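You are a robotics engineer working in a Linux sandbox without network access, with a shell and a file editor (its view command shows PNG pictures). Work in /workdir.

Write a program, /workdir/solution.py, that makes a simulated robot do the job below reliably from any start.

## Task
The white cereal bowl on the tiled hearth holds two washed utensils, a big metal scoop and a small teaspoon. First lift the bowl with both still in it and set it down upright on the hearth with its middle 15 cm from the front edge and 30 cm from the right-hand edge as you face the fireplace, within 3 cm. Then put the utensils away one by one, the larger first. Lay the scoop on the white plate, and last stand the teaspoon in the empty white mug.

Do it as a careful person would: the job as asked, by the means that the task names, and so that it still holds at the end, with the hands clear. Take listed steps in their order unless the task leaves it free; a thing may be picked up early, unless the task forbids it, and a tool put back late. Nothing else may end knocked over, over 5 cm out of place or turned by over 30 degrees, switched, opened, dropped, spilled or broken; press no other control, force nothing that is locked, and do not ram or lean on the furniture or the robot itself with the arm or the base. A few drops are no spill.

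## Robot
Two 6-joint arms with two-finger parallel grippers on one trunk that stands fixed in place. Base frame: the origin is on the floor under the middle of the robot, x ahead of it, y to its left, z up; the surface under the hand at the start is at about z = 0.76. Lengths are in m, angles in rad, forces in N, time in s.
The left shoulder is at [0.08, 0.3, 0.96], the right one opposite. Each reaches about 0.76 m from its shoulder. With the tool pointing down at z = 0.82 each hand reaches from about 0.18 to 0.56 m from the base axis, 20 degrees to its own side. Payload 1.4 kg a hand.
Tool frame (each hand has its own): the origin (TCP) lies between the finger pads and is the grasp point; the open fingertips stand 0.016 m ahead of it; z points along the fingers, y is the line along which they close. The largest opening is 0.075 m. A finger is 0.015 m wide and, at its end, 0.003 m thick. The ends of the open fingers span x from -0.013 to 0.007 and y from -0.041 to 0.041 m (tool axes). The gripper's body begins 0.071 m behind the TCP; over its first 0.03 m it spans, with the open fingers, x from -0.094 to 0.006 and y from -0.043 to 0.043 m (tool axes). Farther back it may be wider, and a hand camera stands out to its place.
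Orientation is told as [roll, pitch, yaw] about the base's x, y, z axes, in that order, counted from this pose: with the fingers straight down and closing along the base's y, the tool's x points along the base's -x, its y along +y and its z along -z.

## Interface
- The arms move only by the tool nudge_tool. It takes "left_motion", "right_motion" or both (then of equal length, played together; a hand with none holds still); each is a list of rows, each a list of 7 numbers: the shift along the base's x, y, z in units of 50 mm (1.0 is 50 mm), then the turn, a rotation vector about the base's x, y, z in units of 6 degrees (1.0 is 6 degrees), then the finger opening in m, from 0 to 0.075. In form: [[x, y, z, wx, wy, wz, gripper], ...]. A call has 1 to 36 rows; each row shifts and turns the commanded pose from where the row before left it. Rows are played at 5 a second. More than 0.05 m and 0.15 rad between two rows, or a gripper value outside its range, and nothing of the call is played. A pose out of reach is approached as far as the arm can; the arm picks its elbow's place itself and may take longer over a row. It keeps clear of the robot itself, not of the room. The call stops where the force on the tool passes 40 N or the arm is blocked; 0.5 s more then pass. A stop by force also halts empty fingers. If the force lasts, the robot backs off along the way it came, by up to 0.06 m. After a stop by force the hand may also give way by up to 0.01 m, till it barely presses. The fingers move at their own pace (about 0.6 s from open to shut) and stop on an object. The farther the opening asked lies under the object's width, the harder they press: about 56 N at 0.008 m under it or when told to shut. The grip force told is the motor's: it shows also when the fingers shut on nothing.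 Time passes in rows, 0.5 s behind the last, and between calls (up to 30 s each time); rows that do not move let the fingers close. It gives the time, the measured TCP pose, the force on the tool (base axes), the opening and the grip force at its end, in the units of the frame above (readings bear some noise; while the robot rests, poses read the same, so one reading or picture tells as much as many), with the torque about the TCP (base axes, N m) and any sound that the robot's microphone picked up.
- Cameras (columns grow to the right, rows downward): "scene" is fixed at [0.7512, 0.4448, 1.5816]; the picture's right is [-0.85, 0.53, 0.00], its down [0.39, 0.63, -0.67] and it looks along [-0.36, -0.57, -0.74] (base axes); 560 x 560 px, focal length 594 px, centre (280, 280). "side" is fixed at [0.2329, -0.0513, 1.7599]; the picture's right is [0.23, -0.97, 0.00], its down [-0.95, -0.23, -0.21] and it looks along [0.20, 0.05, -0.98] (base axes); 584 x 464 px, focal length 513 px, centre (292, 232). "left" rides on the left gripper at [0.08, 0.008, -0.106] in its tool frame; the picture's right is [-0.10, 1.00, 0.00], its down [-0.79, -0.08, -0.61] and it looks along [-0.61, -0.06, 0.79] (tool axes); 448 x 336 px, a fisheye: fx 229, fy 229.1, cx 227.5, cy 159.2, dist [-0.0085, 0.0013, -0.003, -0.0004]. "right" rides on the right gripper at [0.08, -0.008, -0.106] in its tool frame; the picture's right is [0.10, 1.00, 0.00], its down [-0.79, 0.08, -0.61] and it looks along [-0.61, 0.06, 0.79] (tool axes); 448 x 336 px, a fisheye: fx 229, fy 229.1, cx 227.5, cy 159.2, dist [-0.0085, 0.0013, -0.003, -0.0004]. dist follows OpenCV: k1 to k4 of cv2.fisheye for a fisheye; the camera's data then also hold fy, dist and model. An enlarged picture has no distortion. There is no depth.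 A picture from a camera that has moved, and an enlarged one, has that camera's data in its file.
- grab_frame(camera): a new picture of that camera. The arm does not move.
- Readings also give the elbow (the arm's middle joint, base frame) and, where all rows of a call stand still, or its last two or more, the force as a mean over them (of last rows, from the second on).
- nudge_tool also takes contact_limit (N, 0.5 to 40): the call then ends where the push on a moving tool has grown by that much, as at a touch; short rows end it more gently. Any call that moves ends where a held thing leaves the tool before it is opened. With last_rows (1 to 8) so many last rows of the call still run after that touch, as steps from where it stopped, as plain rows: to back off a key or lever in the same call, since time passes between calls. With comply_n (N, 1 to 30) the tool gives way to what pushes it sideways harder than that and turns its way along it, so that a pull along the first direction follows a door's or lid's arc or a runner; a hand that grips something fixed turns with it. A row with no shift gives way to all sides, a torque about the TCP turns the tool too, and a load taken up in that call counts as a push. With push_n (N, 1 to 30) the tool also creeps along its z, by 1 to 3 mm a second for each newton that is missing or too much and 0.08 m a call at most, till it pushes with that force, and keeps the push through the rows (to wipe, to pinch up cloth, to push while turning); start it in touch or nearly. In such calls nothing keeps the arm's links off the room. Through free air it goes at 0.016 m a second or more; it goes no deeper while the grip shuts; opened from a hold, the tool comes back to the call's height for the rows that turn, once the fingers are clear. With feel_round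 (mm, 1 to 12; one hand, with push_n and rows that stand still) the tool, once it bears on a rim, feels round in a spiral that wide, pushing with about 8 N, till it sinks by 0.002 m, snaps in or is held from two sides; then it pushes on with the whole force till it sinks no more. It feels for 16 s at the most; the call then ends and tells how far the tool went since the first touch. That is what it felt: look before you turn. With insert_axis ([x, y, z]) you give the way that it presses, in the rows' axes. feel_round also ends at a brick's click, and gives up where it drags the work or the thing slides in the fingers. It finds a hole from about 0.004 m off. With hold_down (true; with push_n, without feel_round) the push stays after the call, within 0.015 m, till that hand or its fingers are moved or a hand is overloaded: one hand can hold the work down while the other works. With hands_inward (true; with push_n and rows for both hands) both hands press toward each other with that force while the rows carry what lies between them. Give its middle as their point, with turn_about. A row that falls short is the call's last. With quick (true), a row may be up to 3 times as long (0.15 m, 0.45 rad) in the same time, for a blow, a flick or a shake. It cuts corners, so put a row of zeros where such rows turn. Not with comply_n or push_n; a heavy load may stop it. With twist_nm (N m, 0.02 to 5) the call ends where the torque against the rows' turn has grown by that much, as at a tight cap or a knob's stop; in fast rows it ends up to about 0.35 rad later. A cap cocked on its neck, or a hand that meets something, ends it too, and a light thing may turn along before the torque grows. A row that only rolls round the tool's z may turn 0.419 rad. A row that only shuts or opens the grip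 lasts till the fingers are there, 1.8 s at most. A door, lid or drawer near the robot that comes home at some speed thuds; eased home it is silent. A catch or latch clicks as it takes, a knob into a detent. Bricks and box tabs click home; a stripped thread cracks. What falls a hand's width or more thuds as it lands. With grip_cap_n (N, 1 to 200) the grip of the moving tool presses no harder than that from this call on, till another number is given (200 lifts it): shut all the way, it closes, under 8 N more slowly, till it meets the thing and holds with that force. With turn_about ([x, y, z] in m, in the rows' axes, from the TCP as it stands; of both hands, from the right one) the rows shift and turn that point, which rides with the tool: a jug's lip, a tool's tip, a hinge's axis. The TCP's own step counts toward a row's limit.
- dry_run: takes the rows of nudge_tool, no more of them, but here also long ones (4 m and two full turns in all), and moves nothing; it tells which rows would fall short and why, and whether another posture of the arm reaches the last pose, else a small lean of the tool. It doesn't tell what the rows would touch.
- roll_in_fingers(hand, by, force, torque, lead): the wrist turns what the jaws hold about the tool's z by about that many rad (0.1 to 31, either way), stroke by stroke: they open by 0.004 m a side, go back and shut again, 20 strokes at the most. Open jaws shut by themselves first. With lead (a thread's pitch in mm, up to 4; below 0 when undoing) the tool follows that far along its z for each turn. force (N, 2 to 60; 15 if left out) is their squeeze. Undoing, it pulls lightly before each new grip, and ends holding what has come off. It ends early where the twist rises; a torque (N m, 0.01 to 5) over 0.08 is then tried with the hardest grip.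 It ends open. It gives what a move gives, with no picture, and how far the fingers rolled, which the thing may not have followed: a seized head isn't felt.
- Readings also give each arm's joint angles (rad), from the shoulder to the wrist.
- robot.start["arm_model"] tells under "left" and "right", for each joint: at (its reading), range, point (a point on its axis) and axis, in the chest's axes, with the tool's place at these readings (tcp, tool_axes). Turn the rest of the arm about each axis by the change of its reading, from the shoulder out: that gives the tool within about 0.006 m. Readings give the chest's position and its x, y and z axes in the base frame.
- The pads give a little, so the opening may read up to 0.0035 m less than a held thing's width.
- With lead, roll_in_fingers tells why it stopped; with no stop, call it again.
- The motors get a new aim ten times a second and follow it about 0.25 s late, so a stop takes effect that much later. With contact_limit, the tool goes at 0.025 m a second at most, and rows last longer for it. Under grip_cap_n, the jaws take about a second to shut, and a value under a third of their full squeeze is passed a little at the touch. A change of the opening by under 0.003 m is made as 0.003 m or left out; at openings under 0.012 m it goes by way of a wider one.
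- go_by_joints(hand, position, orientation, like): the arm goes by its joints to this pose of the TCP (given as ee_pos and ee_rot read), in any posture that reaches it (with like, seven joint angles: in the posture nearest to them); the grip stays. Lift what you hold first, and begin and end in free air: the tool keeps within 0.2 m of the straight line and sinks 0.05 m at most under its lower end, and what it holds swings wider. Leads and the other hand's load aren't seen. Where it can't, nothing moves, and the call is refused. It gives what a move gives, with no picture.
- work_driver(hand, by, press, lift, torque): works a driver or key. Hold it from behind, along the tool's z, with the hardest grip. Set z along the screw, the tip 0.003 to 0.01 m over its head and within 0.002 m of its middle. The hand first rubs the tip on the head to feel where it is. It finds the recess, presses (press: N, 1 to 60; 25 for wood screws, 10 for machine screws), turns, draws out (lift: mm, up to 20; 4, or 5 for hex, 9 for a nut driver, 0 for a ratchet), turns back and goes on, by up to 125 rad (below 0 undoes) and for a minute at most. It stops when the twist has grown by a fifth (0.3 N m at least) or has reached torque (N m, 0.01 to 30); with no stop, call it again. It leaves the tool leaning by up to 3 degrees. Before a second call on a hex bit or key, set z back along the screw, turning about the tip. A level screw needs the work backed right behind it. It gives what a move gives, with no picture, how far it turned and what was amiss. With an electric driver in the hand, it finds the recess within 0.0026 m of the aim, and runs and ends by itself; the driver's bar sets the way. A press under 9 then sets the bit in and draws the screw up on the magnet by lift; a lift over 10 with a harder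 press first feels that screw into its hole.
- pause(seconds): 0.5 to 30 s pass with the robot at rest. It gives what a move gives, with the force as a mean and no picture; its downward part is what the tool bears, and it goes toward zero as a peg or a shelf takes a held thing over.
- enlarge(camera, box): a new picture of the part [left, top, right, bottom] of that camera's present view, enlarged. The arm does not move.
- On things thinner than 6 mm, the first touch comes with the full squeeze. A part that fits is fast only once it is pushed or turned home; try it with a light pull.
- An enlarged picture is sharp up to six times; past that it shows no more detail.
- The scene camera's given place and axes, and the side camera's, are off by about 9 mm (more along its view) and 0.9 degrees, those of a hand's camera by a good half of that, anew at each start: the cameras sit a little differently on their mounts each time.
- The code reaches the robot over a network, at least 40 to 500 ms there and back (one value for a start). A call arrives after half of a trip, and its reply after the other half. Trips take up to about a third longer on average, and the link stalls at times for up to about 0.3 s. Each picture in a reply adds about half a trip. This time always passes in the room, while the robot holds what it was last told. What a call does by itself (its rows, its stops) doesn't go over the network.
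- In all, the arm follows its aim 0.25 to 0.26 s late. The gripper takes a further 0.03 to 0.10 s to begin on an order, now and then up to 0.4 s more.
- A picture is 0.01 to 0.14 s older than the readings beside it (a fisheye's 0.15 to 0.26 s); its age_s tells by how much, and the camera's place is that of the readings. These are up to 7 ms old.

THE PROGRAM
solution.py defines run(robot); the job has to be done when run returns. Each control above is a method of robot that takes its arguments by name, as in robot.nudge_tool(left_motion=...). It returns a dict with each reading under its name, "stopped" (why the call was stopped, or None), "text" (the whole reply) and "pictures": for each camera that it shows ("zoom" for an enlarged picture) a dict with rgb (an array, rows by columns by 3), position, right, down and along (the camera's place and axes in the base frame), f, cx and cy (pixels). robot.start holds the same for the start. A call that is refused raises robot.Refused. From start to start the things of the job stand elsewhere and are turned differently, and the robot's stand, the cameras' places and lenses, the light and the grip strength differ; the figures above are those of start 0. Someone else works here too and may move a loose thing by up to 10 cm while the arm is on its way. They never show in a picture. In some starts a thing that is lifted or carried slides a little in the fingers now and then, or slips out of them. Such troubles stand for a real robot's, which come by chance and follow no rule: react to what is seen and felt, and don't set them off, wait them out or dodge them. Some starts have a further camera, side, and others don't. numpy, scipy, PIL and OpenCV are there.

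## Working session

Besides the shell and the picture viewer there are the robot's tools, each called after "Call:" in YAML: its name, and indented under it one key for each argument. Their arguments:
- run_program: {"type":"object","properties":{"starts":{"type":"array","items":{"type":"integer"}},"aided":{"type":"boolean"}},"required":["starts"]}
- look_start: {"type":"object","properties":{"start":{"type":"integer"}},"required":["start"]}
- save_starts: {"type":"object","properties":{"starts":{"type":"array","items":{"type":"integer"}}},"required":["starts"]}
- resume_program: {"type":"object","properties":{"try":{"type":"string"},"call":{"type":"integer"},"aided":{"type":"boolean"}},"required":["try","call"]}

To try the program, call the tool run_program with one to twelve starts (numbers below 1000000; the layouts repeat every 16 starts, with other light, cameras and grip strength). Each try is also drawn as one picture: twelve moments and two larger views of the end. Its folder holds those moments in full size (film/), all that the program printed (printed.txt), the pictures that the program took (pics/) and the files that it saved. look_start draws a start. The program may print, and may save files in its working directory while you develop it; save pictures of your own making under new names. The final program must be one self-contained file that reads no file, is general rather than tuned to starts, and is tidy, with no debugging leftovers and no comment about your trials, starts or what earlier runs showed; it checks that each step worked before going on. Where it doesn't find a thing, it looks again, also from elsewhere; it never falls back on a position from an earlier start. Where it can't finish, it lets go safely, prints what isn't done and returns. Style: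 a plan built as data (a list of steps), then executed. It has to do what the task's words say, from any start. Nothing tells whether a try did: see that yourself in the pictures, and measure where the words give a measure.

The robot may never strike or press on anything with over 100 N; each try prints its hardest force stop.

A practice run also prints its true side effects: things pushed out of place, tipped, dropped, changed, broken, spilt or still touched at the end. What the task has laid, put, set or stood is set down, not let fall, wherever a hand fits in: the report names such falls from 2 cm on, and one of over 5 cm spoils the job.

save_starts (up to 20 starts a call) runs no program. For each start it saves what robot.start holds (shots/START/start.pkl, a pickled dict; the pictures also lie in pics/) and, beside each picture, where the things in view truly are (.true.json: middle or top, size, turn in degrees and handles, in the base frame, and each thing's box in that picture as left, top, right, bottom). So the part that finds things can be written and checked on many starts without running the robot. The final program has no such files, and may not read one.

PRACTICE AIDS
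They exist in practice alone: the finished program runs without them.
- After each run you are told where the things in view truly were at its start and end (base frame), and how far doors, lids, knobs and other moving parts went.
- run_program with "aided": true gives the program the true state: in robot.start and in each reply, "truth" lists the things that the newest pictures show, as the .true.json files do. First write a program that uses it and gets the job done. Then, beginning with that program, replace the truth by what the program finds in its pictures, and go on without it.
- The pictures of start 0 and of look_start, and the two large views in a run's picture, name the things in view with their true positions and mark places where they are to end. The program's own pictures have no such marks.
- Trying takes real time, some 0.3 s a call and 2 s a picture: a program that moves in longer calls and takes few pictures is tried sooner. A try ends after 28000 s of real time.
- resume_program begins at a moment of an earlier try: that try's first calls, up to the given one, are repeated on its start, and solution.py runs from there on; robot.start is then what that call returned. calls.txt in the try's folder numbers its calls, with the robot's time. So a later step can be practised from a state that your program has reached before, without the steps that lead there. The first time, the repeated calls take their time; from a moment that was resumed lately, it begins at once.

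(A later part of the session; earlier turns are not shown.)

Call:
run_program:
  starts: [0,2,9]
  aided: true

```text
start 0: the program ran to its end; ended at 498 s after 188 calls; force stops 0; side effects: none; picture: runs/013_start0/film.png
truly, at the start (base frame, m): cereal bowl middle [0.66, -0.076, 0.794], turned -90.0 degrees; hearth front strip top [0.445, 0.4, 0.76], turned -90.0 degrees; popcorn scoop middle [0.684, -0.079, 0.841], turned -78.0 degrees; side plate middle [0.493, 0.152, 0.77], turned -157.0 degrees; teaspoon middle [0.66, -0.077, 0.824], turned -90.0 degrees; mug middle [0.404, -0.06, 0.807], turned -5.0 degrees; salt shaker middle [0.64, -0.216, 0.804], turned -90.0 degrees; tumbler middle [0.66, -0.3, 0.806], turned -90.0 degrees; popcorn bowl middle [0.765, 0.537, 0.825], turned -90.0 degrees
truly, at the end (base frame, m): cereal bowl middle [0.447, -0.249, 0.794], turned -23.0 degrees; hearth front strip top [0.445, 0.4, 0.76], turned -90.0 degrees; popcorn scoop middle [0.518, 0.142, 0.789], turned -27.0 degrees; side plate middle [0.493, 0.152, 0.77], turned -157.0 degrees; teaspoon middle [0.363, -0.051, 0.832], turned -21.0 degrees; mug middle [0.404, -0.06, 0.807], turned -5.0 degrees
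truly, parts that move: orange can ring pull turns from 0 (shut) to 100 (open) degrees: -0 at the start, -0 to -0 on the way, -0 at the end
Trouble: neither hand can take the teaspoon.
Trouble: neither hand can take the teaspoon.
Trouble: neither hand can take the teaspoon.
Trouble: neither hand can take the teaspoon.
Trouble: neither hand can take the teaspoon.
Trouble: neither hand can take the teaspoon.
Trouble: neither hand can take the teaspoon.
Trouble: neither hand can take the teaspoon.
Trouble: neither hand can take the teaspoon.
Not done: stand the teaspoon in the mug.

start 2: the program did not end by itself; ended at 383 s after 156 calls; force stops 0; side effects: none; picture: runs/013_start2/film.png
truly, at the start (base frame, m): cereal bowl middle [0.578, -0.02, 0.794], turned -90.0 degrees; hearth front strip top [0.445, 0.4, 0.76], turned -90.0 degrees; popcorn scoop middle [0.604, -0.024, 0.841], turned -76.0 degrees; side plate middle [0.43, 0.258, 0.77], turned -139.0 degrees; teaspoon middle [0.578, -0.021, 0.824], turned -90.0 degrees; mug middle [0.382, -0.032, 0.807], turned 75.0 degrees; salt shaker middle [0.558, -0.16, 0.804], turned -90.0 degrees; tumbler middle [0.66, -0.3, 0.806], turned -90.0 degrees; popcorn bowl middle [0.765, 0.537, 0.825], turned -90.0 degrees
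truly, at the end (base frame, m): cereal bowl middle [0.449, -0.25, 0.794], turned -12.0 degrees; hearth front strip top [0.445, 0.4, 0.76], turned -90.0 degrees; popcorn scoop middle [0.454, 0.246, 0.79], turned -43.0 degrees; side plate middle [0.43, 0.258, 0.77], turned -139.0 degrees; teaspoon middle [0.399, -0.06, 0.832], turned 155.0 degrees; mug middle [0.384, -0.03, 0.807], turned 71.0 degrees
truly, parts that move: orange can ring pull turns from 0 (shut) to 100 (open) degrees: -0 at the start, -0 to -0 on the way, -0 at the end
Trouble: neither hand can take the teaspoon.
Trouble: neither hand can take the teaspoon.
Trouble: neither hand can take the teaspoon.

start 9: the program ran to its end; ended at 86 s after 24 calls; force stops 0; side effects: none; picture: runs/013_start9/film.png
truly, at the start (base frame, m): cereal bowl middle [0.718, -0.07, 0.794], turned -90.0 degrees; hearth front strip top [0.395, 0.35, 0.76], turned -90.0 degrees; popcorn scoop middle [0.743, -0.074, 0.841], turned -77.0 degrees; side plate middle [0.524, 0.219, 0.77], turned -9.0 degrees; teaspoon middle [0.718, -0.071, 0.824], turned -90.0 degrees; mug middle [0.401, -0.011, 0.807], turned -65.0 degrees; tumbler middle [0.61, -0.35, 0.806], turned -90.0 degrees; salt shaker middle [0.698, -0.21, 0.804], turned -90.0 degrees; popcorn bowl middle [0.715, 0.487, 0.825], turned -90.0 degrees
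truly, at the end (base frame, m): cereal bowl middle [0.718, -0.07, 0.794], turned -90.0 degrees; hearth front strip top [0.395, 0.35, 0.76], turned -90.0 degrees; popcorn scoop middle [0.743, -0.074, 0.841], turned -77.0 degrees; side plate middle [0.524, 0.219, 0.77], turned -9.0 degrees; teaspoon middle [0.718, -0.071, 0.824], turned -90.0 degrees; mug middle [0.401, -0.011, 0.807], turned -65.0 degrees; tumbler middle [0.61, -0.35, 0.806], turned -90.0 degrees
truly, parts that move: cassette slot flap turns from 0 (shut) to 90 (open) degrees: -0 at the start, -0 to -0 on the way, -0 at the end; selector sixth input button slides from 0 (shut) to 3 (open) mm: -0 at the start, -0 to -0 on the way, -0 at the end; selector fifth input button slides from 0 (shut) to 3 (open) mm: -0 at the start, -0 to -0 on the way, -0 at the end; orange can ring pull turns from 0 (shut) to 100 (open) degrees: -0 at the start, -0 to -0 on the way, -0 at the end; recorder stop button slides from 0 (shut) to 2 (open) mm: -0 at the start, -0 to -0 on the way, -0 at the end; recorder fast forward button slides from 0 (shut) to 2 (open) mm: -0 at the start, -0 to -0 on the way, -0 at the end; recorder play button slides from 0 (shut) to 2 (open) mm: -0 at the start, -0 to -0 on the way, -0 at the end; recorder counter reset button slides from 0 (shut) to 2 (open) mm: -0 at the start, -0 to -0 on the way, -0 at the end
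 teaspoon in the mug", SPOON, lambda worker: worker.holds("spoon", "mug")),
                                                                ~~~~~~~~~~~~^^^^^^^^^^^^^^^^
  File "solution.py", line 1921, in holds
    return name not in self.room.things and support == "bowl" or self.room.within(name, support)
                                                                 ~~~~~~~~~~~~~~~~^^^^^^^^^^^^^^^
  File "solution.py", line 859, in within
    offset = self.middle(name) - self.things[support][:3, 3]
             ~~~~~~~~~~~^^^^^^
  File "solution.py", line 855, in middle
    return carry(self.things[name], SHAPES[name].middle[None])[0]
                 ~~~~~~~~~~~^^^^^^
KeyError: 'spoon'
```

```bash
cd /workdir && cut -c1-190 runs/013_start0/log.txt | head -215
```

```text
[0 t=0] > survey
[1 t=2]  route left [0.42 0.3  0.98] cost0.00 top0.980 
[3 t=4]  hand view [0] left placed doubt3.6 [ -2.434 -10.555   3.909   0.431  -2.252   3.239]
[3 t=4]  route left [0.58 0.28 1.05] cost0.00 top1.050 
[5 t=9]  hand view [1] left placed doubt1.4 [ 1.378  0.724 -2.316 -0.397  1.278  0.051]
[5 t=9]  route left [0.56 0.1  1.05] cost0.00 top1.050 
[7 t=16]  hand view [2] left placed doubt0.8 [-4.766 -5.375 -2.533 -0.036 -0.445 -0.038]
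[7 t=16]  > park left
[7 t=16]   route left [0.28 0.55 0.98] cost0.00 top1.039 
[9 t=23]  route right [ 0.42 -0.3   0.98] cost0.00 top0.980 
[11 t=25]  hand view [3] right placed doubt3.6 [ 5.256 -3.166 -3.174 -2.128 -1.175  1.936]
[11 t=25]  route right [ 0.58 -0.28  1.05] cost0.00 top1.050 
[13 t=30]  hand view [4] right placed doubt1.4 [ 0.087 -2.001  0.37  -0.303 -0.202 -0.252]
[13 t=30]  route right [ 0.56 -0.1   1.05] cost0.00 top1.050 
[15 t=37]  hand view [5] right placed doubt0.8 [ 0.063  0.02  -0.72  -0.389  0.134 -0.101]
[15 t=37]  > park right
[15 t=37]   route right [ 0.28 -0.55  0.98] cost0.00 top1.055 
[18 t=42]  #10 find_standing plate v[0, 1, 2, 3, 4, 5, 6, 7] sc1.77 seen2.88 ag0.81 (0.500 0.150 0.760 hd0 dip-0 up1.00) ERR(-3 -1 2) 5s
[18 t=42]  #11 find_standing bowl v[0, 1, 2, 3, 4, 5, 6, 7] sc0.61 seen3.20 ag0.37 (0.664 -0.080 0.760 hd0 dip-0 up1.00) ERR(-6 -2 0) 5s
[18 t=42]  #12 find_standing mug v[0, 1, 2, 3, 4, 5, 6, 7] sc1.34 seen2.82 ag0.66 (0.393 -0.061 0.760 hd-4 dip-0 up1.00) ERR(-4 -1 2) yaw1 6s
[18 t=42]  #13 find_standing glass v[0, 1, 2, 3, 4, 5, 6, 7] sc0.22 seen2.50 ag0.25 (0.994 -0.467 0.760 hd0 dip-0 up1.00) ERR(324 -166 0) 7s
[20 t=42]  #14 find_lying scoop v[8, 9] sc0.56 seen1.40 ag0.74 (0.699 -0.102 0.838 hd-77 dip2 up1.00) ERR(-0 1 -4) yaw1 9s
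[20 t=42]  #15 hearth (0.309 -0.552 0.760 hd0 dip-0 up1.00) [3.445 1.663] [-0.002 -0.001  0.     0.     0.     0.   ]
[20 t=42] > take_stock
[22 t=42]  #16 find_standing plate v[10, 11] sc0.69 seen0.96 ag0.92 (0.500 0.149 0.760 hd0 dip-0 up1.00) ERR(-3 -1 2) 
[22 t=42]  #17 find_standing bowl v[10, 11] sc0.28 seen0.65 ag0.62 (0.667 -0.081 0.760 hd0 dip-0 up1.00) ERR(-3 -4 0) 
[22 t=42]  #18 find_standing mug v[10, 11] sc0.81 seen1.44 ag0.76 (0.393 -0.062 0.760 hd-4 dip-0 up1.00) ERR(-4 -2 2) yaw1 
[24 t=42]  #19 find_lying scoop v[12, 13] sc0.57 seen1.41 ag0.74 (0.698 -0.102 0.840 hd-78 dip0 up1.00) ERR(-1 1 -2) yaw0 8s
[24 t=42]  #20 find_lying spoon v[12, 13] sc0.34 seen0.85 ag0.71 (0.657 -0.079 0.811 hd-85 dip1 up0.40) ERR(-13 -0 -13) yaw5 6s
[24 t=42] > run_errand bowl
[24 t=42]  > choose bowl
[24 t=42]   route right [ 0.43  -0.316  0.848] cost0.00 top0.848 
[24 t=42]  < choose Way(right cost4.96 grasp[-0.069 -0.007  0.058] place(0.459 -0.252 0.760 hd60 dip-0 up1.00)) 6s
[24 t=42]  > take bowl Way(right cost4.96 grasp[-0.069 -0.007  0.058] place(0.459 -0.252 0.760 hd60 dip-0 up1.00))
[24 t=42]   route right [ 0.587 -0.09   0.877] cost0.00 top0.976 
[26 t=103]   hand view [14] right placed doubt0.4 [-1.047 -0.607 -0.71   0.18   0.255  0.156]
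[28 t=103]   #24 find_standing bowl v[15, 16, 14] sc0.32 seen0.72 ag0.70 (0.667 -0.078 0.760 hd0 dip-0 up1.00) ERR(-3 -1 0) 
[30 t=108]   reach miss [ 0.183 -0.409  0.796  0.264 -0.245  0.219] F [-7.8 -3.1  0.3]
[32 t=112]   reach miss [-1.446 -0.166 -0.499  0.159  0.037  0.228] F [-4.6 -1.2  0.7]
[33 t=115]   fingers 0.0 w0.0122
[34 t=118]   play 11 tool [ 0.596 -0.085  0.815] F [-3.5 -1.4 -4.6] w0.0122
[35 t=120]   play 6 tool [ 0.595 -0.085  0.818] F [-4.1 -1.1 -5.4] w0.0122
[36 t=122]   play 8 tool [ 0.592 -0.087  0.835] F [ 0.5 -0.2 -6.6] w0.0122
[36 t=122]  < take Way(right cost4.96 grasp[-0.069 -0.007  0.058] place(0.459 -0.252 0.760 hd60 dip-0 up1.00)) 1s
[36 t=122]  > bring bowl right [ 0.43  -0.316  0.818]
[36 t=122]   > check_load right bowl
[37 t=122]    hand view [17] right placed doubt0.3 [-0.951  1.102 -2.384 -0.327  0.249  0.075]
[39 t=122]    #33 find_held bowl v[18, 19, 17] sc0.33 seen0.61 ag0.83 (0.664 -0.085 0.777 hd-5 dip-1 up1.00) ERR(-3 -3 -2) 
[41 t=122]   #34 find_standing plate v[18, 19, 17, 20, 21] sc0.74 seen1.04 ag0.92 (0.500 0.149 0.760 hd0 dip-0 up1.00) ERR(-3 -1 2) 
[41 t=122]   #35 find_standing mug v[18, 19, 17, 20, 21] sc0.79 seen1.44 ag0.74 (0.393 -0.062 0.760 hd-4 dip-0 up1.00) ERR(-4 -2 2) yaw1 
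[41 t=122]   route right [ 0.432 -0.319  0.847] cost0.00 top0.847 
[42 t=131]   play 26 tool [ 0.43  -0.317  0.848] F [ 1.7  1.  -4.3] w0.0122
[42 t=131]   > check_load right bowl
[43 t=131]    hand view [22] right placed doubt0.5 [ 1.169  2.11   0.257  0.041 -0.572  0.15 ]
[45 t=131]    #37 find_held bowl v[23, 24, 22] sc0.44 seen0.90 ag0.79 (0.459 -0.249 0.792 hd59 dip0 up1.00) ERR(-1 -2 -2) 
[47 t=131]   #38 find_standing plate v[23, 24, 22, 25, 26] sc0.71 seen1.03 ag0.89 (0.500 0.149 0.760 hd0 dip-0 up1.00) ERR(-3 -1 2) 
[47 t=131]   #39 find_standing mug v[23, 24, 22, 25, 26] sc1.14 seen2.18 ag0.73 (0.393 -0.062 0.760 hd-4 dip-0 up1.00) ERR(-4 -2 2) yaw1 
[47 t=131]   > set_down bowl right [ 0.433 -0.319  0.816]
[48 t=136]    play 5 tool [ 0.432 -0.319  0.843] F [-4.1  1.8 -3.7] w0.0122
[48 t=136]    reach miss [-1.163  0.281  1.369 -0.173 -0.165 -0.027] F [-4.1  1.8 -3.7]
[49 t=137]    play 5 tool [ 0.434 -0.319  0.84 ] F [-0.1  0.3 -3.1] w0.0122
[50 t=139]    play 7 tool [ 0.431 -0.318  0.818] F [-3.4  0.5 -3.3] w0.0122
[50 t=139]    reach miss [-1.959  0.726 -0.658 -0.069  0.65   0.092] F [-3.4  0.5 -3.3]
[51 t=141]    play 6 tool [ 0.434 -0.32   0.816] F [ 3.3 -0.6  0.4] w0.0122
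[51 t=141]    > let_go bowl right
[52 t=144]     fingers 0.04 w0.0403
[53 t=146]  > park right
[53 t=146]   route right [ 0.28 -0.55  0.98] cost0.00 top0.980 
[54 t=149] > take_stock
[56 t=149]  #47 find_standing plate v[27, 28] sc0.69 seen0.96 ag0.92 (0.500 0.149 0.760 hd0 dip-0 up1.00) ERR(-3 -1 2) 
[56 t=149]  #48 find_standing bowl v[27, 28] sc0.41 seen0.75 ag0.75 (0.455 -0.252 0.760 hd60 dip-0 up1.00) ERR(-2 -2 0) 
[56 t=149]  #49 find_standing mug v[27, 28] sc0.79 seen1.44 ag0.74 (0.393 -0.062 0.760 hd-4 dip-0 up1.00) ERR(-4 -2 2) yaw1 
[58 t=149]  #50 find_lying scoop v[29, 30] sc0.69 seen1.47 ag0.78 (0.493 -0.232 0.838 hd-10 dip2 up0.99) ERR(-5 1 -3) yaw1 9s
[58 t=149]  #51 find_lying spoon v[29, 30] sc0.21 seen0.57 ag0.62 (0.453 -0.271 0.817 hd-10 dip-3 up0.06) ERR(-5 -21 -7) yaw13 7s
[58 t=149] > run_errand scoop
[58 t=149]  > choose scoop
[58 t=149]  < choose Way(right cost1.22 grasp[0.065 0.    0.   ] place(0.539 0.127 0.796 hd-30 dip-6 up0.99)) 0s
[58 t=149]  > take scoop Way(right cost1.22 grasp[0.065 0.    0.   ] place(0.539 0.127 0.796 hd-30 dip-6 up0.99))
[58 t=149]   route right [ 0.544 -0.258  0.892] cost0.00 top0.978 
[60 t=170]   hand view [31] right placed doubt0.4 [-0.583 -0.894  1.986  0.215  0.328 -0.327]
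[62 t=170]   #55 find_standing bowl v[32, 33, 31] sc0.45 seen0.83 ag0.85 (0.455 -0.251 0.760 hd60 dip-0 up1.00) ERR(-2 -1 0) 
[62 t=170]   #56 find_lying scoop v[32, 33, 31] sc0.79 seen1.74 ag0.75 (0.494 -0.231 0.839 hd-10 dip2 up0.98) ERR(-4 1 -2) yaw1 9s
[64 t=184]   reach miss [-3.386  0.18   0.018  0.071  0.73   0.144] F [-5.1  0.6  0.5]
[66 t=188]   reach miss [ 0.283  0.103  0.538  0.197 -0.388  0.13 ] F [-4.6  0.1  1.9]
[67 t=191]   fingers 0.0 w0.0211
[68 t=192]   play 5 tool [ 0.558 -0.243  0.837] F [-1.1  0.3 -0.6] w0.0211
[69 t=194]   play 6 tool [ 0.554 -0.242  0.844] F [-1.   0.2 -2.3] w0.0211
[70 t=197]   play 10 tool [ 0.559 -0.242  0.883] F [ 1.1 -0.8 -2.3] w0.0211
[70 t=197]  < take Way(right cost1.33 grasp[0.065 0.    0.   ] place(0.539 0.127 0.796 hd-30 dip-6 up0.99)) 10s
[70 t=197]  > bring scoop right [0.595 0.095 0.803]
[70 t=197]   > check_load right scoop
[71 t=197]    hand view [34] right placed doubt0.3 [-0.112  0.147 -0.619 -0.084  0.12   0.039]
[73 t=197]    #65 find_held scoop v[35, 36, 34] sc0.66 seen1.52 ag0.75 (0.494 -0.230 0.884 hd-10 dip1 up0.99) ERR(-5 1 -2) yaw1 4s
[75 t=197]   #66 find_standing plate v[35, 36, 34, 37, 38] sc0.72 seen1.03 ag0.90 (0.500 0.150 0.760 hd0 dip-0 up1.00) ERR(-3 -1 2) 
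[75 t=197]   #67 find_standing mug v[35, 36, 34, 37, 38] sc1.15 seen2.14 ag0.75 (0.393 -0.062 0.760 hd-4 dip-0 up1.00) ERR(-4 -2 2) yaw1 
[75 t=197]   #68 find_standing bowl v[35, 36, 34, 37, 38] sc0.70 seen1.33 ag0.79 (0.455 -0.251 0.760 hd60 dip-0 up1.00) ERR(-2 -1 0) 
[75 t=197]   route right [0.596 0.094 0.842] cost0.14 top0.929 
[76 t=208]   play 19 tool [0.594 0.092 0.848] F [-5.2 -4.1  1.3] w0.0211
[76 t=208]   > check_load right scoop
[77 t=208]    hand view [39] right placed doubt0.4 [ 0.916 -1.246 -0.278 -0.448 -0.065  0.105]
[79 t=208]    #70 find_held scoop v[40, 41, 39] sc0.68 seen1.37 ag0.80 (0.538 0.124 0.840 hd-30 dip-6 up0.99) ERR(-3 2 -1) yaw0 4s
[81 t=208]   #71 find_standing plate v[40, 41, 39, 42, 43] sc1.08 seen1.68 ag0.89 (0.500 0.149 0.760 hd0 dip-0 up1.00) ERR(-3 -1 2) 
[81 t=208]   #72 find_standing mug v[40, 41, 39, 42, 43] sc0.40 seen0.59 ag0.87 (0.393 -0.062 0.760 hd-4 dip-0 up1.00) ERR(-4 -2 2) yaw1 
[81 t=208]   #73 find_standing bowl v[40, 41, 39, 42, 43] sc0.35 seen0.81 ag0.62 (0.455 -0.252 0.760 hd60 dip-0 up1.00) ERR(-2 -2 0) 
[81 t=208]   > set_down scoop right [0.596 0.094 0.803]
[82 t=215]    play 5 tool [0.599 0.095 0.841] F [ 0.3 -0.6  0.9] w0.0211
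[83 t=217]    play 4 tool [0.596 0.093 0.832] F [-2.6 -1.6  1. ] w0.0211
[84 t=218]    play 4 tool [0.593 0.093 0.831] F [-3.8 -1.9 -0.7] w0.0211
[84 t=218]    reach miss [-2.532 -0.606 -6.17  -0.198  0.779  0.174] F [-3.8 -1.9 -0.7]
[85 t=220]    play 6 tool [0.594 0.093 0.826] F [-10.2  -7.1   0.8] w0.0211
[86 t=222]    play 7 tool [0.595 0.094 0.805] F [-3.1 -2.1  0.1] w0.0208
[86 t=222]    reach miss [-0.388 -0.042  0.206 -0.043  0.231 -0.016] F [-3.1 -2.1  0.1]
[87 t=224]    play 5 tool [0.596 0.094 0.805] F [-0.1 -0.2  0.9] w0.0208
[87 t=224]    > let_go scoop right
[88 t=226]     fingers 0.045 w0.0449
[89 t=228]  > park right
[89 t=228]   route right [ 0.28 -0.55  0.98] cost0.00 top0.980 
[90 t=234] > take_stock
[92 t=234]  #83 find_standing plate v[44, 45] sc0.64 seen0.92 ag0.90 (0.500 0.149 0.760 hd0 dip-0 up1.00) ERR(-3 -1 2) 
[92 t=234]  #84 find_standing bowl v[44, 45] sc0.44 seen1.00 ag0.64 (0.455 -0.252 0.760 hd60 dip-0 up1.00) ERR(-2 -2 0) 
[92 t=234]  #85 find_standing mug v[44, 45] sc0.79 seen1.44 ag0.74 (0.393 -0.062 0.760 hd-4 dip-0 up1.00) ERR(-4 -2 2) yaw1 
[94 t=234]  #86 find_lying scoop v[46, 47] sc0.69 seen1.49 ag0.79 (0.546 0.132 0.787 hd-27 dip-0 up1.00) ERR(-2 2 -3) yaw0 8s
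[96 t=234]  #87 find_lying spoon v[48, 49] sc0.75 seen1.47 ag0.85 (0.455 -0.251 0.823 hd-23 dip-7 up0.99) ERR(-3 -1 -2) yaw-0 7s
[96 t=234] > run_errand spoon
[96 t=234]  > choose spoon
[96 t=234]  < choose Way(right cost0.71 grasp[-0.045  0.     0.003] place(0.393 -0.062 0.839 hd150 dip90 up0.00)) 0s
[96 t=234]  > take spoon Way(right cost0.71 grasp[-0.045  0.     0.003] place(0.393 -0.062 0.839 hd150 dip90 up0.00))
[96 t=234]   route right [ 0.4   -0.23   0.879] cost0.00 top0.978 
[98 t=254]   hand view [50] right placed doubt0.3 [-1.033  0.448  2.508  0.744  0.117 -0.124]
[100 t=254]   #91 find_standing bowl v[51, 52, 50] sc0.54 seen1.00 ag0.83 (0.454 -0.250 0.760 hd60 dip-0 up1.00) ERR(-3 -0 0) 
[100 t=254]   #92 find_lying spoon v[51, 52, 50] sc0.62 seen1.18 ag0.79 (0.455 -0.251 0.823 hd-23 dip-6 up0.99) ERR(-3 -1 -2) yaw-0 7s
[102 t=266]   reach miss [ 0.027 -0.365 -0.329  0.063 -0.007 -0.034] F [ 0.2 -0.2  1.9]
[104 t=270]   reach miss [ 0.498 -0.258  1.365 -0.06  -0.31  -0.017] F [0.2 0.3 1.7]
[105 t=272]   fingers 0.0 w0.0076
[106 t=274]   play 4 tool [ 0.413 -0.234  0.82 ] F [-1.4  0.   0.1] w0.0076
[107 t=276]   play 6 tool [ 0.408 -0.235  0.831] F [ 1.   1.4 -3.2] w0.0076
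[108 t=278]   play 9 tool [ 0.414 -0.234  0.865] F [-0.1  0.  -3.2] w0.0076
[108 t=278]  < take Way(right cost0.79 grasp[-0.045  0.     0.003] place(0.393 -0.062 0.839 hd150 dip90 up0.00)) 8s
[108 t=278]  > bring spoon right [ 0.39  -0.06   0.884]
[108 t=278]   > check_load right spoon
[109 t=278]    hand view [53] right placed doubt0.2 [-0.181  1.471 -0.275 -0.103 -0.025  0.221]
[111 t=278]    #101 find_held spoon v[54, 55, 53] sc0.40 seen0.78 ag0.77 (0.460 -0.245 0.873 hd-15 dip-12 up0.05) ERR(-0 4 4) yaw8 4s
[113 t=278]   #102 find_standing plate v[54, 55, 53, 56, 57] sc0.65 seen0.92 ag0.92 (0.500 0.149 0.760 hd0 dip-0 up1.00) ERR(-3 -1 2) 
[113 t=278]   #103 find_standing mug v[54, 55, 53, 56, 57] sc1.13 seen2.19 ag0.73 (0.393 -0.062 0.760 hd-4 dip-0 up1.00) ERR(-4 -2 2) yaw1 
[113 t=278]   #104 find_standing bowl v[54, 55, 53, 56, 57] sc0.70 seen1.46 ag0.73 (0.454 -0.250 0.760 hd60 dip-0 up1.00) ERR(-3 -0 0) 
[113 t=278]   route right [ 0.392 -0.062  0.992] cost0.14 top0.995 
[115 t=294]   play 41 tool [ 0.392 -0.064  0.992] F [ 0.2 -4.8  0.7] w0.0076
[115 t=294]   > check_load right spoon
[116 t=294]    hand view [58] right placed doubt0.6 [-0.329 -1.266 -0.478  0.026 -0.867 -0.229]
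[118 t=294]    #106 find_held spoon v[59, 60, 58] sc0.28 seen0.68 ag0.64 (0.401 -0.064 0.947 hd30 dip78 up-0.07) ERR(-2 -3 1) yaw28 4s
[120 t=294]   #107 find_standing plate v[59, 60, 58, 61, 62] sc0.98 seen1.49 ag0.87 (0.501 0.150 0.760 hd0 dip-0 up1.00) ERR(-2 -1 2) 
[120 t=294]   #108 find_standing mug v[59, 60, 58, 61, 62] sc1.07 seen2.10 ag0.74 (0.393 -0.062 0.760 hd-4 dip-0 up1.00) ERR(-4 -2 2) yaw1 
[120 t=294]   #109 find_standing bowl v[59, 60, 58, 61, 62] sc0.89 seen2.06 ag0.64 (0.454 -0.250 0.760 hd60 dip-0 up1.00) ERR(-3 -0 0) 
[120 t=294]   > set_down spoon right [ 0.393 -0.059  0.886]
[121 t=302]    play 9 tool [ 0.392 -0.063  0.982] F [ 1.3  0.4 -1.2] w0.0076
[122 t=305]    play 10 tool [ 0.393 -0.059  0.975] F [ 0.1  4.9 -1.1] w0.0076
[122 t=305]    reach miss [ 0.025 -0.324 -0.38   0.074  0.184 -0.07 ] F [ 0.1  4.9 -1.1]
[123 t=308]    play 16 tool [ 0.392 -0.059  0.908] F [-0.5 -0.8  1.2] w0.0076
[124 t=310]    play 7 tool [ 0.393 -0.057  0.887] F [0.  0.1 2.6] w0.0076
[124 t=310]    reach miss [ 0.058  1.768 -1.209  0.542 -0.293  0.26 ] F [0.  0.1 2.6]
[125 t=312]    play 4 tool [ 0.393 -0.057  0.887] F [1.1 0.7 0.8] w0.0076
[125 t=312]    > let_go spoon right
[126 t=314]     fingers 0.03 w0.0297
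[127 t=316]  > park right
[127 t=316]   route right [ 0.28 -0.55  0.98] cost0.29 top1.017 
[128 t=324] > take_stock
[130 t=324]  #118 find_standing plate v[63, 64] sc0.65 seen0.92 ag0.92 (0.500 0.149 0.760 hd0 dip-0 up1.00) ERR(-3 -1 2) 
[130 t=324]  #119 find_standing bowl v[63, 64] sc0.42 seen1.00 ag0.60 (0.455 -0.251 0.760 hd60 dip-0 up1.00) ERR(-2 -1 0) 
[130 t=324]  #120 find_standing bowl v[63, 64] sc0.42 seen1.00 ag0.60 (0.455 -0.251 0.760 hd60 dip-0 up1.00) ERR(-2 -1 0) 
[130 t=324]  #121 find_standing mug v[63, 64] sc0.77 seen1.42 ag0.74 (0.393 -0.062 0.760 hd-4 dip-0 up1.00) ERR(-5 -2 2) yaw1 
[132 t=324]  #122 find_lying scoop v[65, 66] sc0.69 seen1.49 ag0.79 (0.546 0.132 0.787 hd-27 dip-1 up1.00) ERR(-3 1 -3) yaw0 8s
[134 t=324]  #123 find_lying spoon v[67, 68] sc0.42 seen1.09 ag0.64 (0.430 -0.011 0.773 hd-87 dip-3 up0.14) ERR(57 41 -59) yaw-66 7s
[134 t=324]  #124 find_in_mug spoon v[67, 68] sc0.29 seen0.70 ag0.67 (0.373 -0.053 0.835 hd-19 dip68 up-0.38) ERR(0 -1 3) yaw2 
[134 t=324] > run_errand spoon
[134 t=324]  > choose spoon
[134 t=324]  < choose None 0s
[134 t=324]  > choose spoon
[134 t=324]  < choose None 0s
[134 t=324] ! TROUBLE in run_errand neither hand can take the teaspoon
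[134 t=324] > take_stock
[136 t=324]  #127 find_standing plate v[69, 70] sc0.65 seen0.92 ag0.92 (0.500 0.149 0.760 hd0 dip-0 up1.00) ERR(-3 -1 2) 
[136 t=324]  #128 find_standing bowl v[69, 70] sc0.41 seen1.00 ag0.59 (0.455 -0.251 0.760 hd60 dip-0 up1.00) ERR(-2 -1 0) 
[136 t=324]  #129 find_standing bowl v[69, 70] sc0.41 seen1.00 ag0.59 (0.455 -0.251 0.760 hd60 dip-0 up1.00) ERR(-2 -1 0) 
[136 t=324]  #130 find_standing mug v[69, 70] sc0.75 seen1.37 ag0.74 (0.393 -0.062 0.760 hd-4 dip-0 up1.00) ERR(-5 -2 2) yaw1 
[138 t=324]  #131 find_lying scoop v[71, 72] sc0.69 seen1.49 ag0.79 (0.546 0.132 0.787 hd-27 dip-0 up1.00) ERR(-3 2 -3) yaw0 8s
[140 t=324]  #132 find_lying spoon v[73, 74] sc0.41 seen1.11 ag0.62 (0.430 -0.009 0.774 hd-87 dip-4 up0.11) ERR(57 43 -58) yaw-66 7s
[140 t=324]  #133 find_in_mug spoon v[73, 74] sc0.30 seen0.70 ag0.69 (0.373 -0.053 0.836 hd-18 dip68 up-0.37) ERR(0 -1 4) yaw3 
[140 t=324] > run_errand spoon
[140 t=324]  > choose spoon
[140 t=324]  < choose None 0s
[140 t=324]  > choose spoon
[140 t=324]  < choose None 0s
[140 t=324] ! TROUBLE in run_errand neither hand can take the teaspoon
[140 t=324] > take_stock
[142 t=324]  #136 find_standing plate v[75, 76] sc0.65 seen0.92 ag0.92 (0.500 0.150 0.760 hd0 dip-0 up1.00) ERR(-3 -1 2) 
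[142 t=324]  #137 find_standing bowl v[75, 76] sc0.41 seen1.00 ag0.60 (0.455 -0.251 0.760 hd60 dip-0 up1.00) ERR(-2 -1 0) 
[142 t=324]  #138 find_standing bowl v[75, 76] sc0.41 seen1.00 ag0.59 (0.455 -0.251 0.760 hd60 dip-0 up1.00) ERR(-2 -1 0) 
[142 t=324]  #139 find_standing mug v[75, 76] sc0.76 seen1.37 ag0.75 (0.393 -0.062 0.760 hd-4 dip-0 up1.00) ERR(-4 -2 2) yaw1 
[144 t=324]  #140 find_lying scoop v[77, 78] sc0.69 seen1.49 ag0.79 (0.546 0.132 0.787 hd-27 dip-1 up1.00) ERR(-3 2 -3) yaw0 6s
[146 t=324]  #141 find_lying spoon v[79, 80] sc0.41 seen1.10 ag0.64 (0.430 -0.010 0.773 hd-87 dip-3 up0.13) ERR(57 42 -59) yaw-66 5s
[146 t=324]  #142 find_in_mug spoon v[79, 80] sc0.31 seen0.70 ag0.71 (0.373 -0.054 0.835 hd-19 dip68 up-0.37) ERR(-0 -2 3) yaw2 
[146 t=324] > run_errand spoon
[146 t=324]  > choose spoon
[146 t=324]  < choose None 0s
[146 t=324]  > choose spoon
[146 t=324]  < choose None 0s
[146 t=324] ! TROUBLE in run_errand neither hand can take the teaspoon
[146 t=324] > take_stock
[148 t=324]  #145 find_standing plate v[81, 82] sc0.65 seen0.92 ag0.92 (0.500 0.150 0.760 hd0 dip-0 up1.00) ERR(-3 -1 2) 
[148 t=324]  #146 find_standing bowl v[81, 82] sc0.43 seen1.00 ag0.61 (0.455 -0.251 0.760 hd60 dip-0 up1.00) ERR(-2 -1 0) 
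[148 t=324]  #147 find_standing mug v[81, 82] sc0.75 seen1.37 ag0.75 (0.393 -0.062 0.760 hd-4 dip-0 up1.00) ERR(-4 -2 2) yaw1 
[150 t=324]  #148 find_lying scoop v[83, 84] sc0.68 seen1.49 ag0.78 (0.546 0.133 0.788 hd-26 dip-2 up1.00) ERR(-3 2 -2) yaw1 7s
[152 t=324]  #149 find_lying spoon v[85, 86] sc0.39 seen1.14 ag0.59 (0.430 -0.007 0.773 hd-88 dip-3 up0.11) ERR(57 46 -59) yaw-67 5s
[152 t=324]  #150 find_in_mug spoon v[85, 86] sc0.28 seen0.71 ag0.65 (0.373 -0.054 0.835 hd-19 dip68 up-0.38) ERR(-0 -1 3) yaw2 
[152 t=324] > run_errand spoon
```

View /workdir/runs/013_start0/film.png

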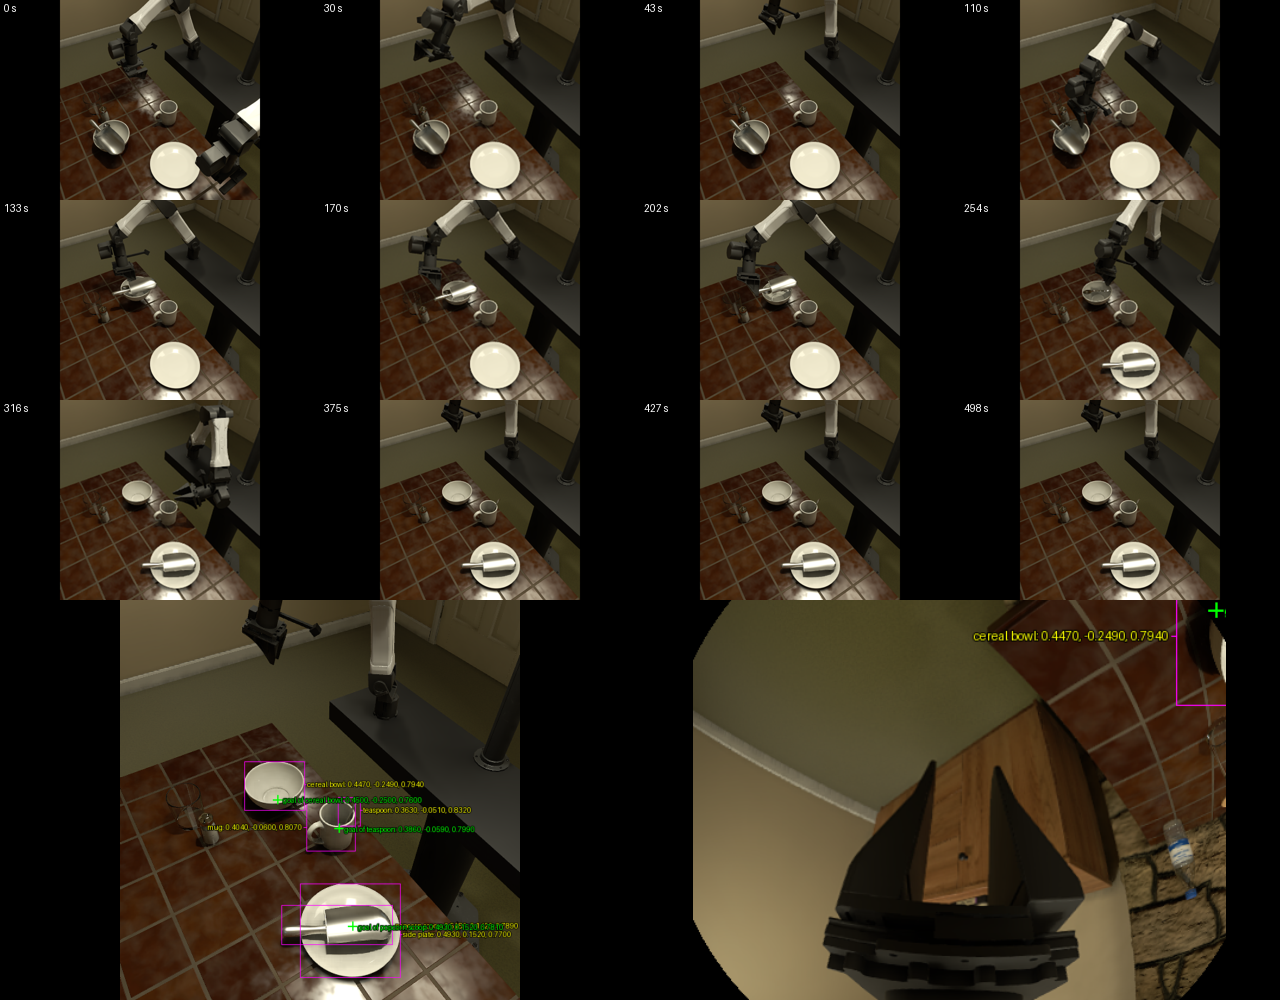

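```bash
cd /workdir && cut -c1-190 runs/013_start9/log.txt | head -60 | grep -v "hand view\|route"; echo; grep -v "find_standing\|route\|hand view\|play" runs/013_start2/log.txt | cut -c1-170 | head -90; python show.py 013_start0 123 124 20 51
```

```text
[0 t=0] > survey
[7 t=17]  > park left
[15 t=40]  > park right
[18 t=46]  #10 find_standing plate v[0, 1, 2, 3, 4, 5, 6, 7] sc1.74 seen2.68 ag0.84 (0.522 0.214 0.760 hd0 dip-0 up1.00) ERR(-2 -1 2) 5s
[18 t=46]  #11 find_standing bowl v[0, 1, 2, 3, 4, 5, 6, 7] sc0.70 seen2.97 ag0.41 (0.715 -0.074 0.760 hd0 dip-0 up1.00) ERR(-3 0 0) 5s
[18 t=46]  #12 find_standing mug v[0, 1, 2, 3, 4, 5, 6, 7] sc1.10 seen2.45 ag0.64 (0.391 -0.001 0.760 hd-65 dip-0 up1.00) ERR(-3 0 2) yaw0 6s
[18 t=46]  #13 find_standing glass v[0, 1, 2, 3, 4, 5, 6, 7] sc0.41 seen4.65 ag0.25 (0.607 -0.355 0.760 hd0 dip-0 up1.00) ERR(-3 0 0) 7s
[20 t=46]  #14 find_lying scoop v[8, 9] sc0.71 seen1.53 ag0.75 (0.747 -0.100 0.841 hd-77 dip2 up0.99) ERR(-1 1 -0) yaw0 9s
[20 t=46]  #15 hearth (0.249 -0.603 0.760 hd0 dip-0 up1.00) [3.826 1.778] [-0.001  0.002  0.     0.     0.     0.   ]
[20 t=46] > take_stock
[22 t=46]  #16 find_standing glass v[10, 11] sc0.49 seen1.60 ag0.49 (0.608 -0.355 0.760 hd0 dip-0 up1.00) ERR(-2 -0 0) 
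[22 t=46]  #17 find_standing glass v[10, 11] sc0.49 seen1.60 ag0.49 (0.608 -0.355 0.760 hd0 dip-0 up1.00) ERR(-2 -1 0) 
[22 t=46]  #18 find_standing plate v[10, 11] sc0.67 seen0.94 ag0.91 (0.521 0.214 0.760 hd0 dip-0 up1.00) ERR(-3 -0 2) 
[22 t=46]  #19 find_standing bowl v[10, 11] sc0.34 seen0.67 ag0.72 (0.715 -0.074 0.760 hd0 dip-0 up1.00) ERR(-3 1 0) 
[22 t=46]  #20 find_standing mug v[10, 11] sc0.71 seen1.41 ag0.69 (0.391 -0.000 0.760 hd-65 dip-0 up1.00) ERR(-3 0 2) yaw0 
[24 t=46]  #21 find_lying scoop v[12, 13] sc0.71 seen1.53 ag0.76 (0.747 -0.100 0.840 hd-77 dip2 up0.99) ERR(-1 1 -1) yaw0 9s
[24 t=46]  #22 find_lying spoon v[12, 13] sc0.40 seen1.28 ag0.56 (0.759 -0.075 0.838 hd-81 dip6 up0.35) ERR(41 1 14) yaw9 6s
[24 t=46] Traceback (most recent call last):
  File "solution.py", line 2084, in run
    try: _run(_T)
         ~~~~^^^^
  File "solution.py", line 1957, in run
    left = [step for step in PLAN if not step.is_done(worker)]
                                         ~~~~~~~~~~~~^^^^^^^^
  File "solution.py", line 1944, in <lambda>
    Step("stand the teaspoon in the mug", SPOON, lambda worker: worker.holds("spoon", "mug")),
                                                                ~~~~~~~~~~~~^^^^^^^^^^^^^^^^
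  File "solution.py", line 1921, in holds
    return name not in self.room.things and support == "bowl" or self.room.within(name, support)
                                                                 ~~~~~~~~~~~~~~~~^^^^^^^^^^^^^^^
  File "solution.py", line 859, in within
    offset = self.middle(name) - self.things[support][:3, 3]
             ~~~~~~~~~~~^^^^^^
  File "solution.py", line 855, in middle
    return carry(self.things[name], SHAPES[name].middle[None])[0]
                 ~~~~~~~~~~~^^^^^^
KeyError: 'spoon'

[24 t=46] END pics 14 cpu 54.817433282

[0 t=0] > survey
[7 t=16]  > park left
[15 t=36]  > park right
[20 t=41]  #14 find_lying scoop v[8, 9] sc0.67 seen1.50 ag0.77 (0.606 -0.041 0.841 hd-76 dip1 up0.99) ERR(-2 2 -1) yaw0 11s
[20 t=41]  #15 hearth (0.296 -0.548 0.760 hd0 dip-0 up1.00) [3.396 1.794] [-0.002 -0.001  0.     0.     0.     0.   ]
[20 t=41] > take_stock
[24 t=41]  #19 find_lying scoop v[12, 13] sc0.66 seen1.50 ag0.76 (0.606 -0.042 0.840 hd-76 dip1 up0.99) ERR(-1 1 -1) yaw-0 8s
[24 t=41]  #20 find_lying spoon v[12, 13] sc0.47 seen1.41 ag0.61 (0.615 -0.003 0.836 hd-80 dip2 up0.37) ERR(40 15 12) yaw10 6s
[24 t=41] > run_errand bowl
[24 t=41]  > choose bowl
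[24 t=41]  < choose Way(right cost4.42 grasp[-0.062 -0.03   0.057] place(0.446 -0.248 0.760 hd75 dip-0 up1.00)) 11s
[24 t=41]  > take bowl Way(right cost4.42 grasp[-0.062 -0.03   0.057] place(0.446 -0.248 0.760 hd75 dip-0 up1.00))
[30 t=112]   reach miss [-0.04   0.573  0.802  0.1   -0.178  0.246] F [ 0.  -0.3  2.1]
[34 t=119]   reach miss [ 1.851 -0.704 -0.948  0.128 -0.354 -0.128] F [-3.3 -0.8  0.7]
[35 t=122]   fingers 0.0 w0.0116
[38 t=129]  < take Way(right cost4.42 grasp[-0.062 -0.03   0.057] place(0.446 -0.248 0.760 hd75 dip-0 up1.00)) 1s
[38 t=129]  > bring bowl right [ 0.459 -0.316  0.817]
[38 t=129]   > check_load right bowl
[41 t=129]    #35 find_held bowl v[18, 19, 17] sc0.34 seen0.70 ag0.79 (0.576 -0.023 0.783 hd-3 dip-3 up1.00) ERR(-2 -4 -2) 
[44 t=140]   > check_load right bowl
[47 t=140]    #39 find_held bowl v[23, 24, 22] sc0.42 seen0.92 ag0.76 (0.449 -0.248 0.799 hd74 dip1 up1.00) ERR(-2 -2 -2) 
[49 t=140]   > set_down bowl right [ 0.463 -0.317  0.816]
[50 t=143]    reach miss [ 1.055 -0.088 -1.355  0.161  0.356 -0.258] F [ 5.3 -1.5 -3.3]
[52 t=147]    reach miss [ 1.481  0.908  1.943  0.128 -0.422 -0.177] F [-0.5  0.2 -2.2]
[53 t=148]    > let_go bowl right
[54 t=151]     fingers 0.04 w0.0396
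[55 t=153]  > park right
[56 t=157] > take_stock
[60 t=157]  #52 find_lying scoop v[29, 30] sc0.68 seen1.61 ag0.71 (0.479 -0.220 0.839 hd6 dip-1 up0.96) ERR(-4 -2 -3) yaw2 7s
[60 t=157]  #53 find_lying spoon v[29, 30] sc0.37 seen1.43 ag0.53 (0.438 -0.181 0.831 hd2 dip-9 up-0.37) ERR(-9 66 7) yaw15 6s
[60 t=157] > run_errand scoop
[60 t=157]  > choose scoop
[60 t=157]  < choose Way(right cost1.27 grasp[0.065 0.    0.   ] place(0.457 0.228 0.796 hd-45 dip-6 up0.99)) 0s
[60 t=157]  > take scoop Way(right cost1.27 grasp[0.065 0.    0.   ] place(0.457 0.228 0.796 hd-45 dip-6 up0.99))
[64 t=175]   #58 find_lying scoop v[32, 33, 31] sc0.71 seen1.67 ag0.72 (0.478 -0.218 0.839 hd6 dip2 up0.99) ERR(-5 1 -2) yaw2 8s
[66 t=188]   reach miss [ 0.706  0.994 -0.635  0.259 -0.041  0.104] F [-5.4  1.7 -1.7]
[68 t=192]   reach miss [ 0.775 -0.022  0.764  0.115 -0.268 -0.142] F [-0.6 -1.6  2.6]
[69 t=195]   fingers 0.0 w0.0205
[72 t=201]  < take Way(right cost1.86 grasp[0.065 0.    0.   ] place(0.457 0.228 0.796 hd-45 dip-6 up0.99)) 9s
[72 t=201]  > bring scoop right [0.502 0.183 0.803]
[72 t=201]   > check_load right scoop
[75 t=201]    #67 find_held scoop v[35, 36, 34] sc0.68 seen1.51 ag0.73 (0.479 -0.218 0.883 hd5 dip2 up0.99) ERR(-5 1 -2) yaw1 4s
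[78 t=212]   > check_load right scoop
[81 t=212]    #72 find_held scoop v[40, 41, 39] sc0.57 seen1.15 ag0.78 (0.459 0.225 0.842 hd-44 dip-7 up0.99) ERR(-1 1 -2) yaw1 4s
[83 t=212]   > set_down scoop right [0.505 0.184 0.802]
[85 t=221]    reach miss [ 1.25   1.465 -0.458  0.277 -0.083 -0.33 ] F [ 0.5 -2.1 -1. ]
[89 t=228]    reach miss [ 2.25   1.624  2.721  0.963 -0.574 -0.088] F [2.1 0.4 1.4]
[90 t=229]    > let_go scoop right
[91 t=231]     fingers 0.045 w0.0452
[92 t=233]  > park right
[93 t=239] > take_stock
[97 t=239]  #89 find_lying scoop v[46, 47] sc0.66 seen1.59 ag0.79 (0.466 0.235 0.788 hd-43 dip-1 up0.98) ERR(-3 1 -3) yaw0 8s
[99 t=239]  #90 find_lying spoon v[48, 49] sc0.74 seen1.41 ag0.88 (0.445 -0.248 0.824 hd-12 dip-6 up0.99) ERR(-3 -1 -1) yaw1 6s
[99 t=239] > run_errand spoon
[99 t=239]  > choose spoon
[99 t=239]  < choose Way(right cost0.70 grasp[-0.045  0.     0.003] place(0.372 -0.047 0.839 hd150 dip90 up0.00)) 0s
[99 t=239]  > take spoon Way(right cost0.70 grasp[-0.045  0.     0.003] place(0.372 -0.047 0.839 hd150 dip90 up0.00))
[103 t=258]   #95 find_lying spoon v[51, 52, 50] sc0.61 seen1.15 ag0.82 (0.446 -0.248 0.823 hd-12 dip-5 up0.99) ERR(-2 -1 -2) yaw1 7s
[104 t=267]   reach miss [-2.56   0.414  1.963  0.295 -0.104  0.075] F [-2.4 -0.7 -0.2]
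[107 t=273]   reach miss [ 0.568 -0.29  -0.232  0.028 -0.034 -0.012] F [-2.   0.4  1. ]
[108 t=275]   fingers 0.0 w0.0073
[111 t=281]  < take Way(right cost0.86 grasp[-0.045  0.     0.003] place(0.372 -0.047 0.839 hd150 dip90 up0.00)) 7s
[111 t=281]  > bring spoon right [ 0.369 -0.046  0.884]
[111 t=281]   > check_load right spoon
[114 t=281]    #104 find_held spoon v[54, 55, 53] sc0.31 seen0.60 ag0.78 (0.444 -0.248 0.865 hd-13 dip-1 up1.00) ERR(-5 -2 -4) yaw-1 3s
[118 t=295]   > check_load right spoon
[121 t=295]    #109 find_held spoon v[59, 60, 58] sc0.18 seen0.46 ag0.61 (0.372 -0.049 0.945 hd64 dip90 up0.00) ERR(-1 -2 2) yaw119 4s
[123 t=295]   > set_down spoon right [ 0.372 -0.047  0.881]
[124 t=303]    reach miss [ 0.433  2.453  0.971  0.03  -0.151  0.108] F [1.6 2.2 0.4]
[128 t=311]    reach miss [ 0.277  1.076  2.716 -0.384 -0.494 -0.014] F [-1.  -3.5  4.9]
[129 t=313]    > let_go spoon right
[130 t=315]     fingers 0.03 w0.0304
[131 t=317]  > park right
[132 t=324] > take_stock
[136 t=324]  #125 find_lying scoop v[65, 66] sc0.65 seen1.58 ag0.78 (0.466 0.235 0.789 hd-43 dip-2 up0.98) ERR(-3 1 -2) yaw0 9s
[138 t=324]  #126 find_lying spoon v[67, 68] sc0.46 seen1.06 ag0.69 (0.441 -0.061 0.773 hd177 dip-3 up0.08) ERR(44 -4 -59) yaw22 7s
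[138 t=324]  #127 find_in_mug spoon v[67, 68] sc0.31 seen0.66 ag0.73 (0.395 -0.059 0.831 hd154 dip66 up0.41) ERR(-1 -2 -1) yaw-1 
[138 t=324] > run_errand spoon
[138 t=324]  > choose spoon
[138 t=324]  < choose None 0s
[138 t=324]  > choose spoon
[138 t=324]  < choose None 0s
[138 t=324] ! TROUBLE in run_errand neither hand can take the teaspoon
[138 t=324] > take_stock
[142 t=324]  #133 find_lying scoop v[71, 72] sc0.66 seen1.59 ag0.79 (0.466 0.235 0.789 hd-43 dip-1 up0.98) ERR(-3 1 -2) yaw0 9s
[144 t=324]  #134 find_lying spoon v[73, 74] sc0.53 seen1.13 ag0.74 (0.446 -0.062 0.767 hd177 dip-7 up0.11) ERR(49 -5 -65) yaw22 7s
[144 t=324]  #135 find_in_mug spoon v[73, 74] sc0.31 seen0.66 ag0.75 (0.395 -0.059 0.831 hd152 dip66 up0.41) ERR(-1 -2 -1) yaw-3 
[144 t=324] > run_errand spoon
[144 t=324]  > choose spoon
[144 t=324]  < choose None 0s
```

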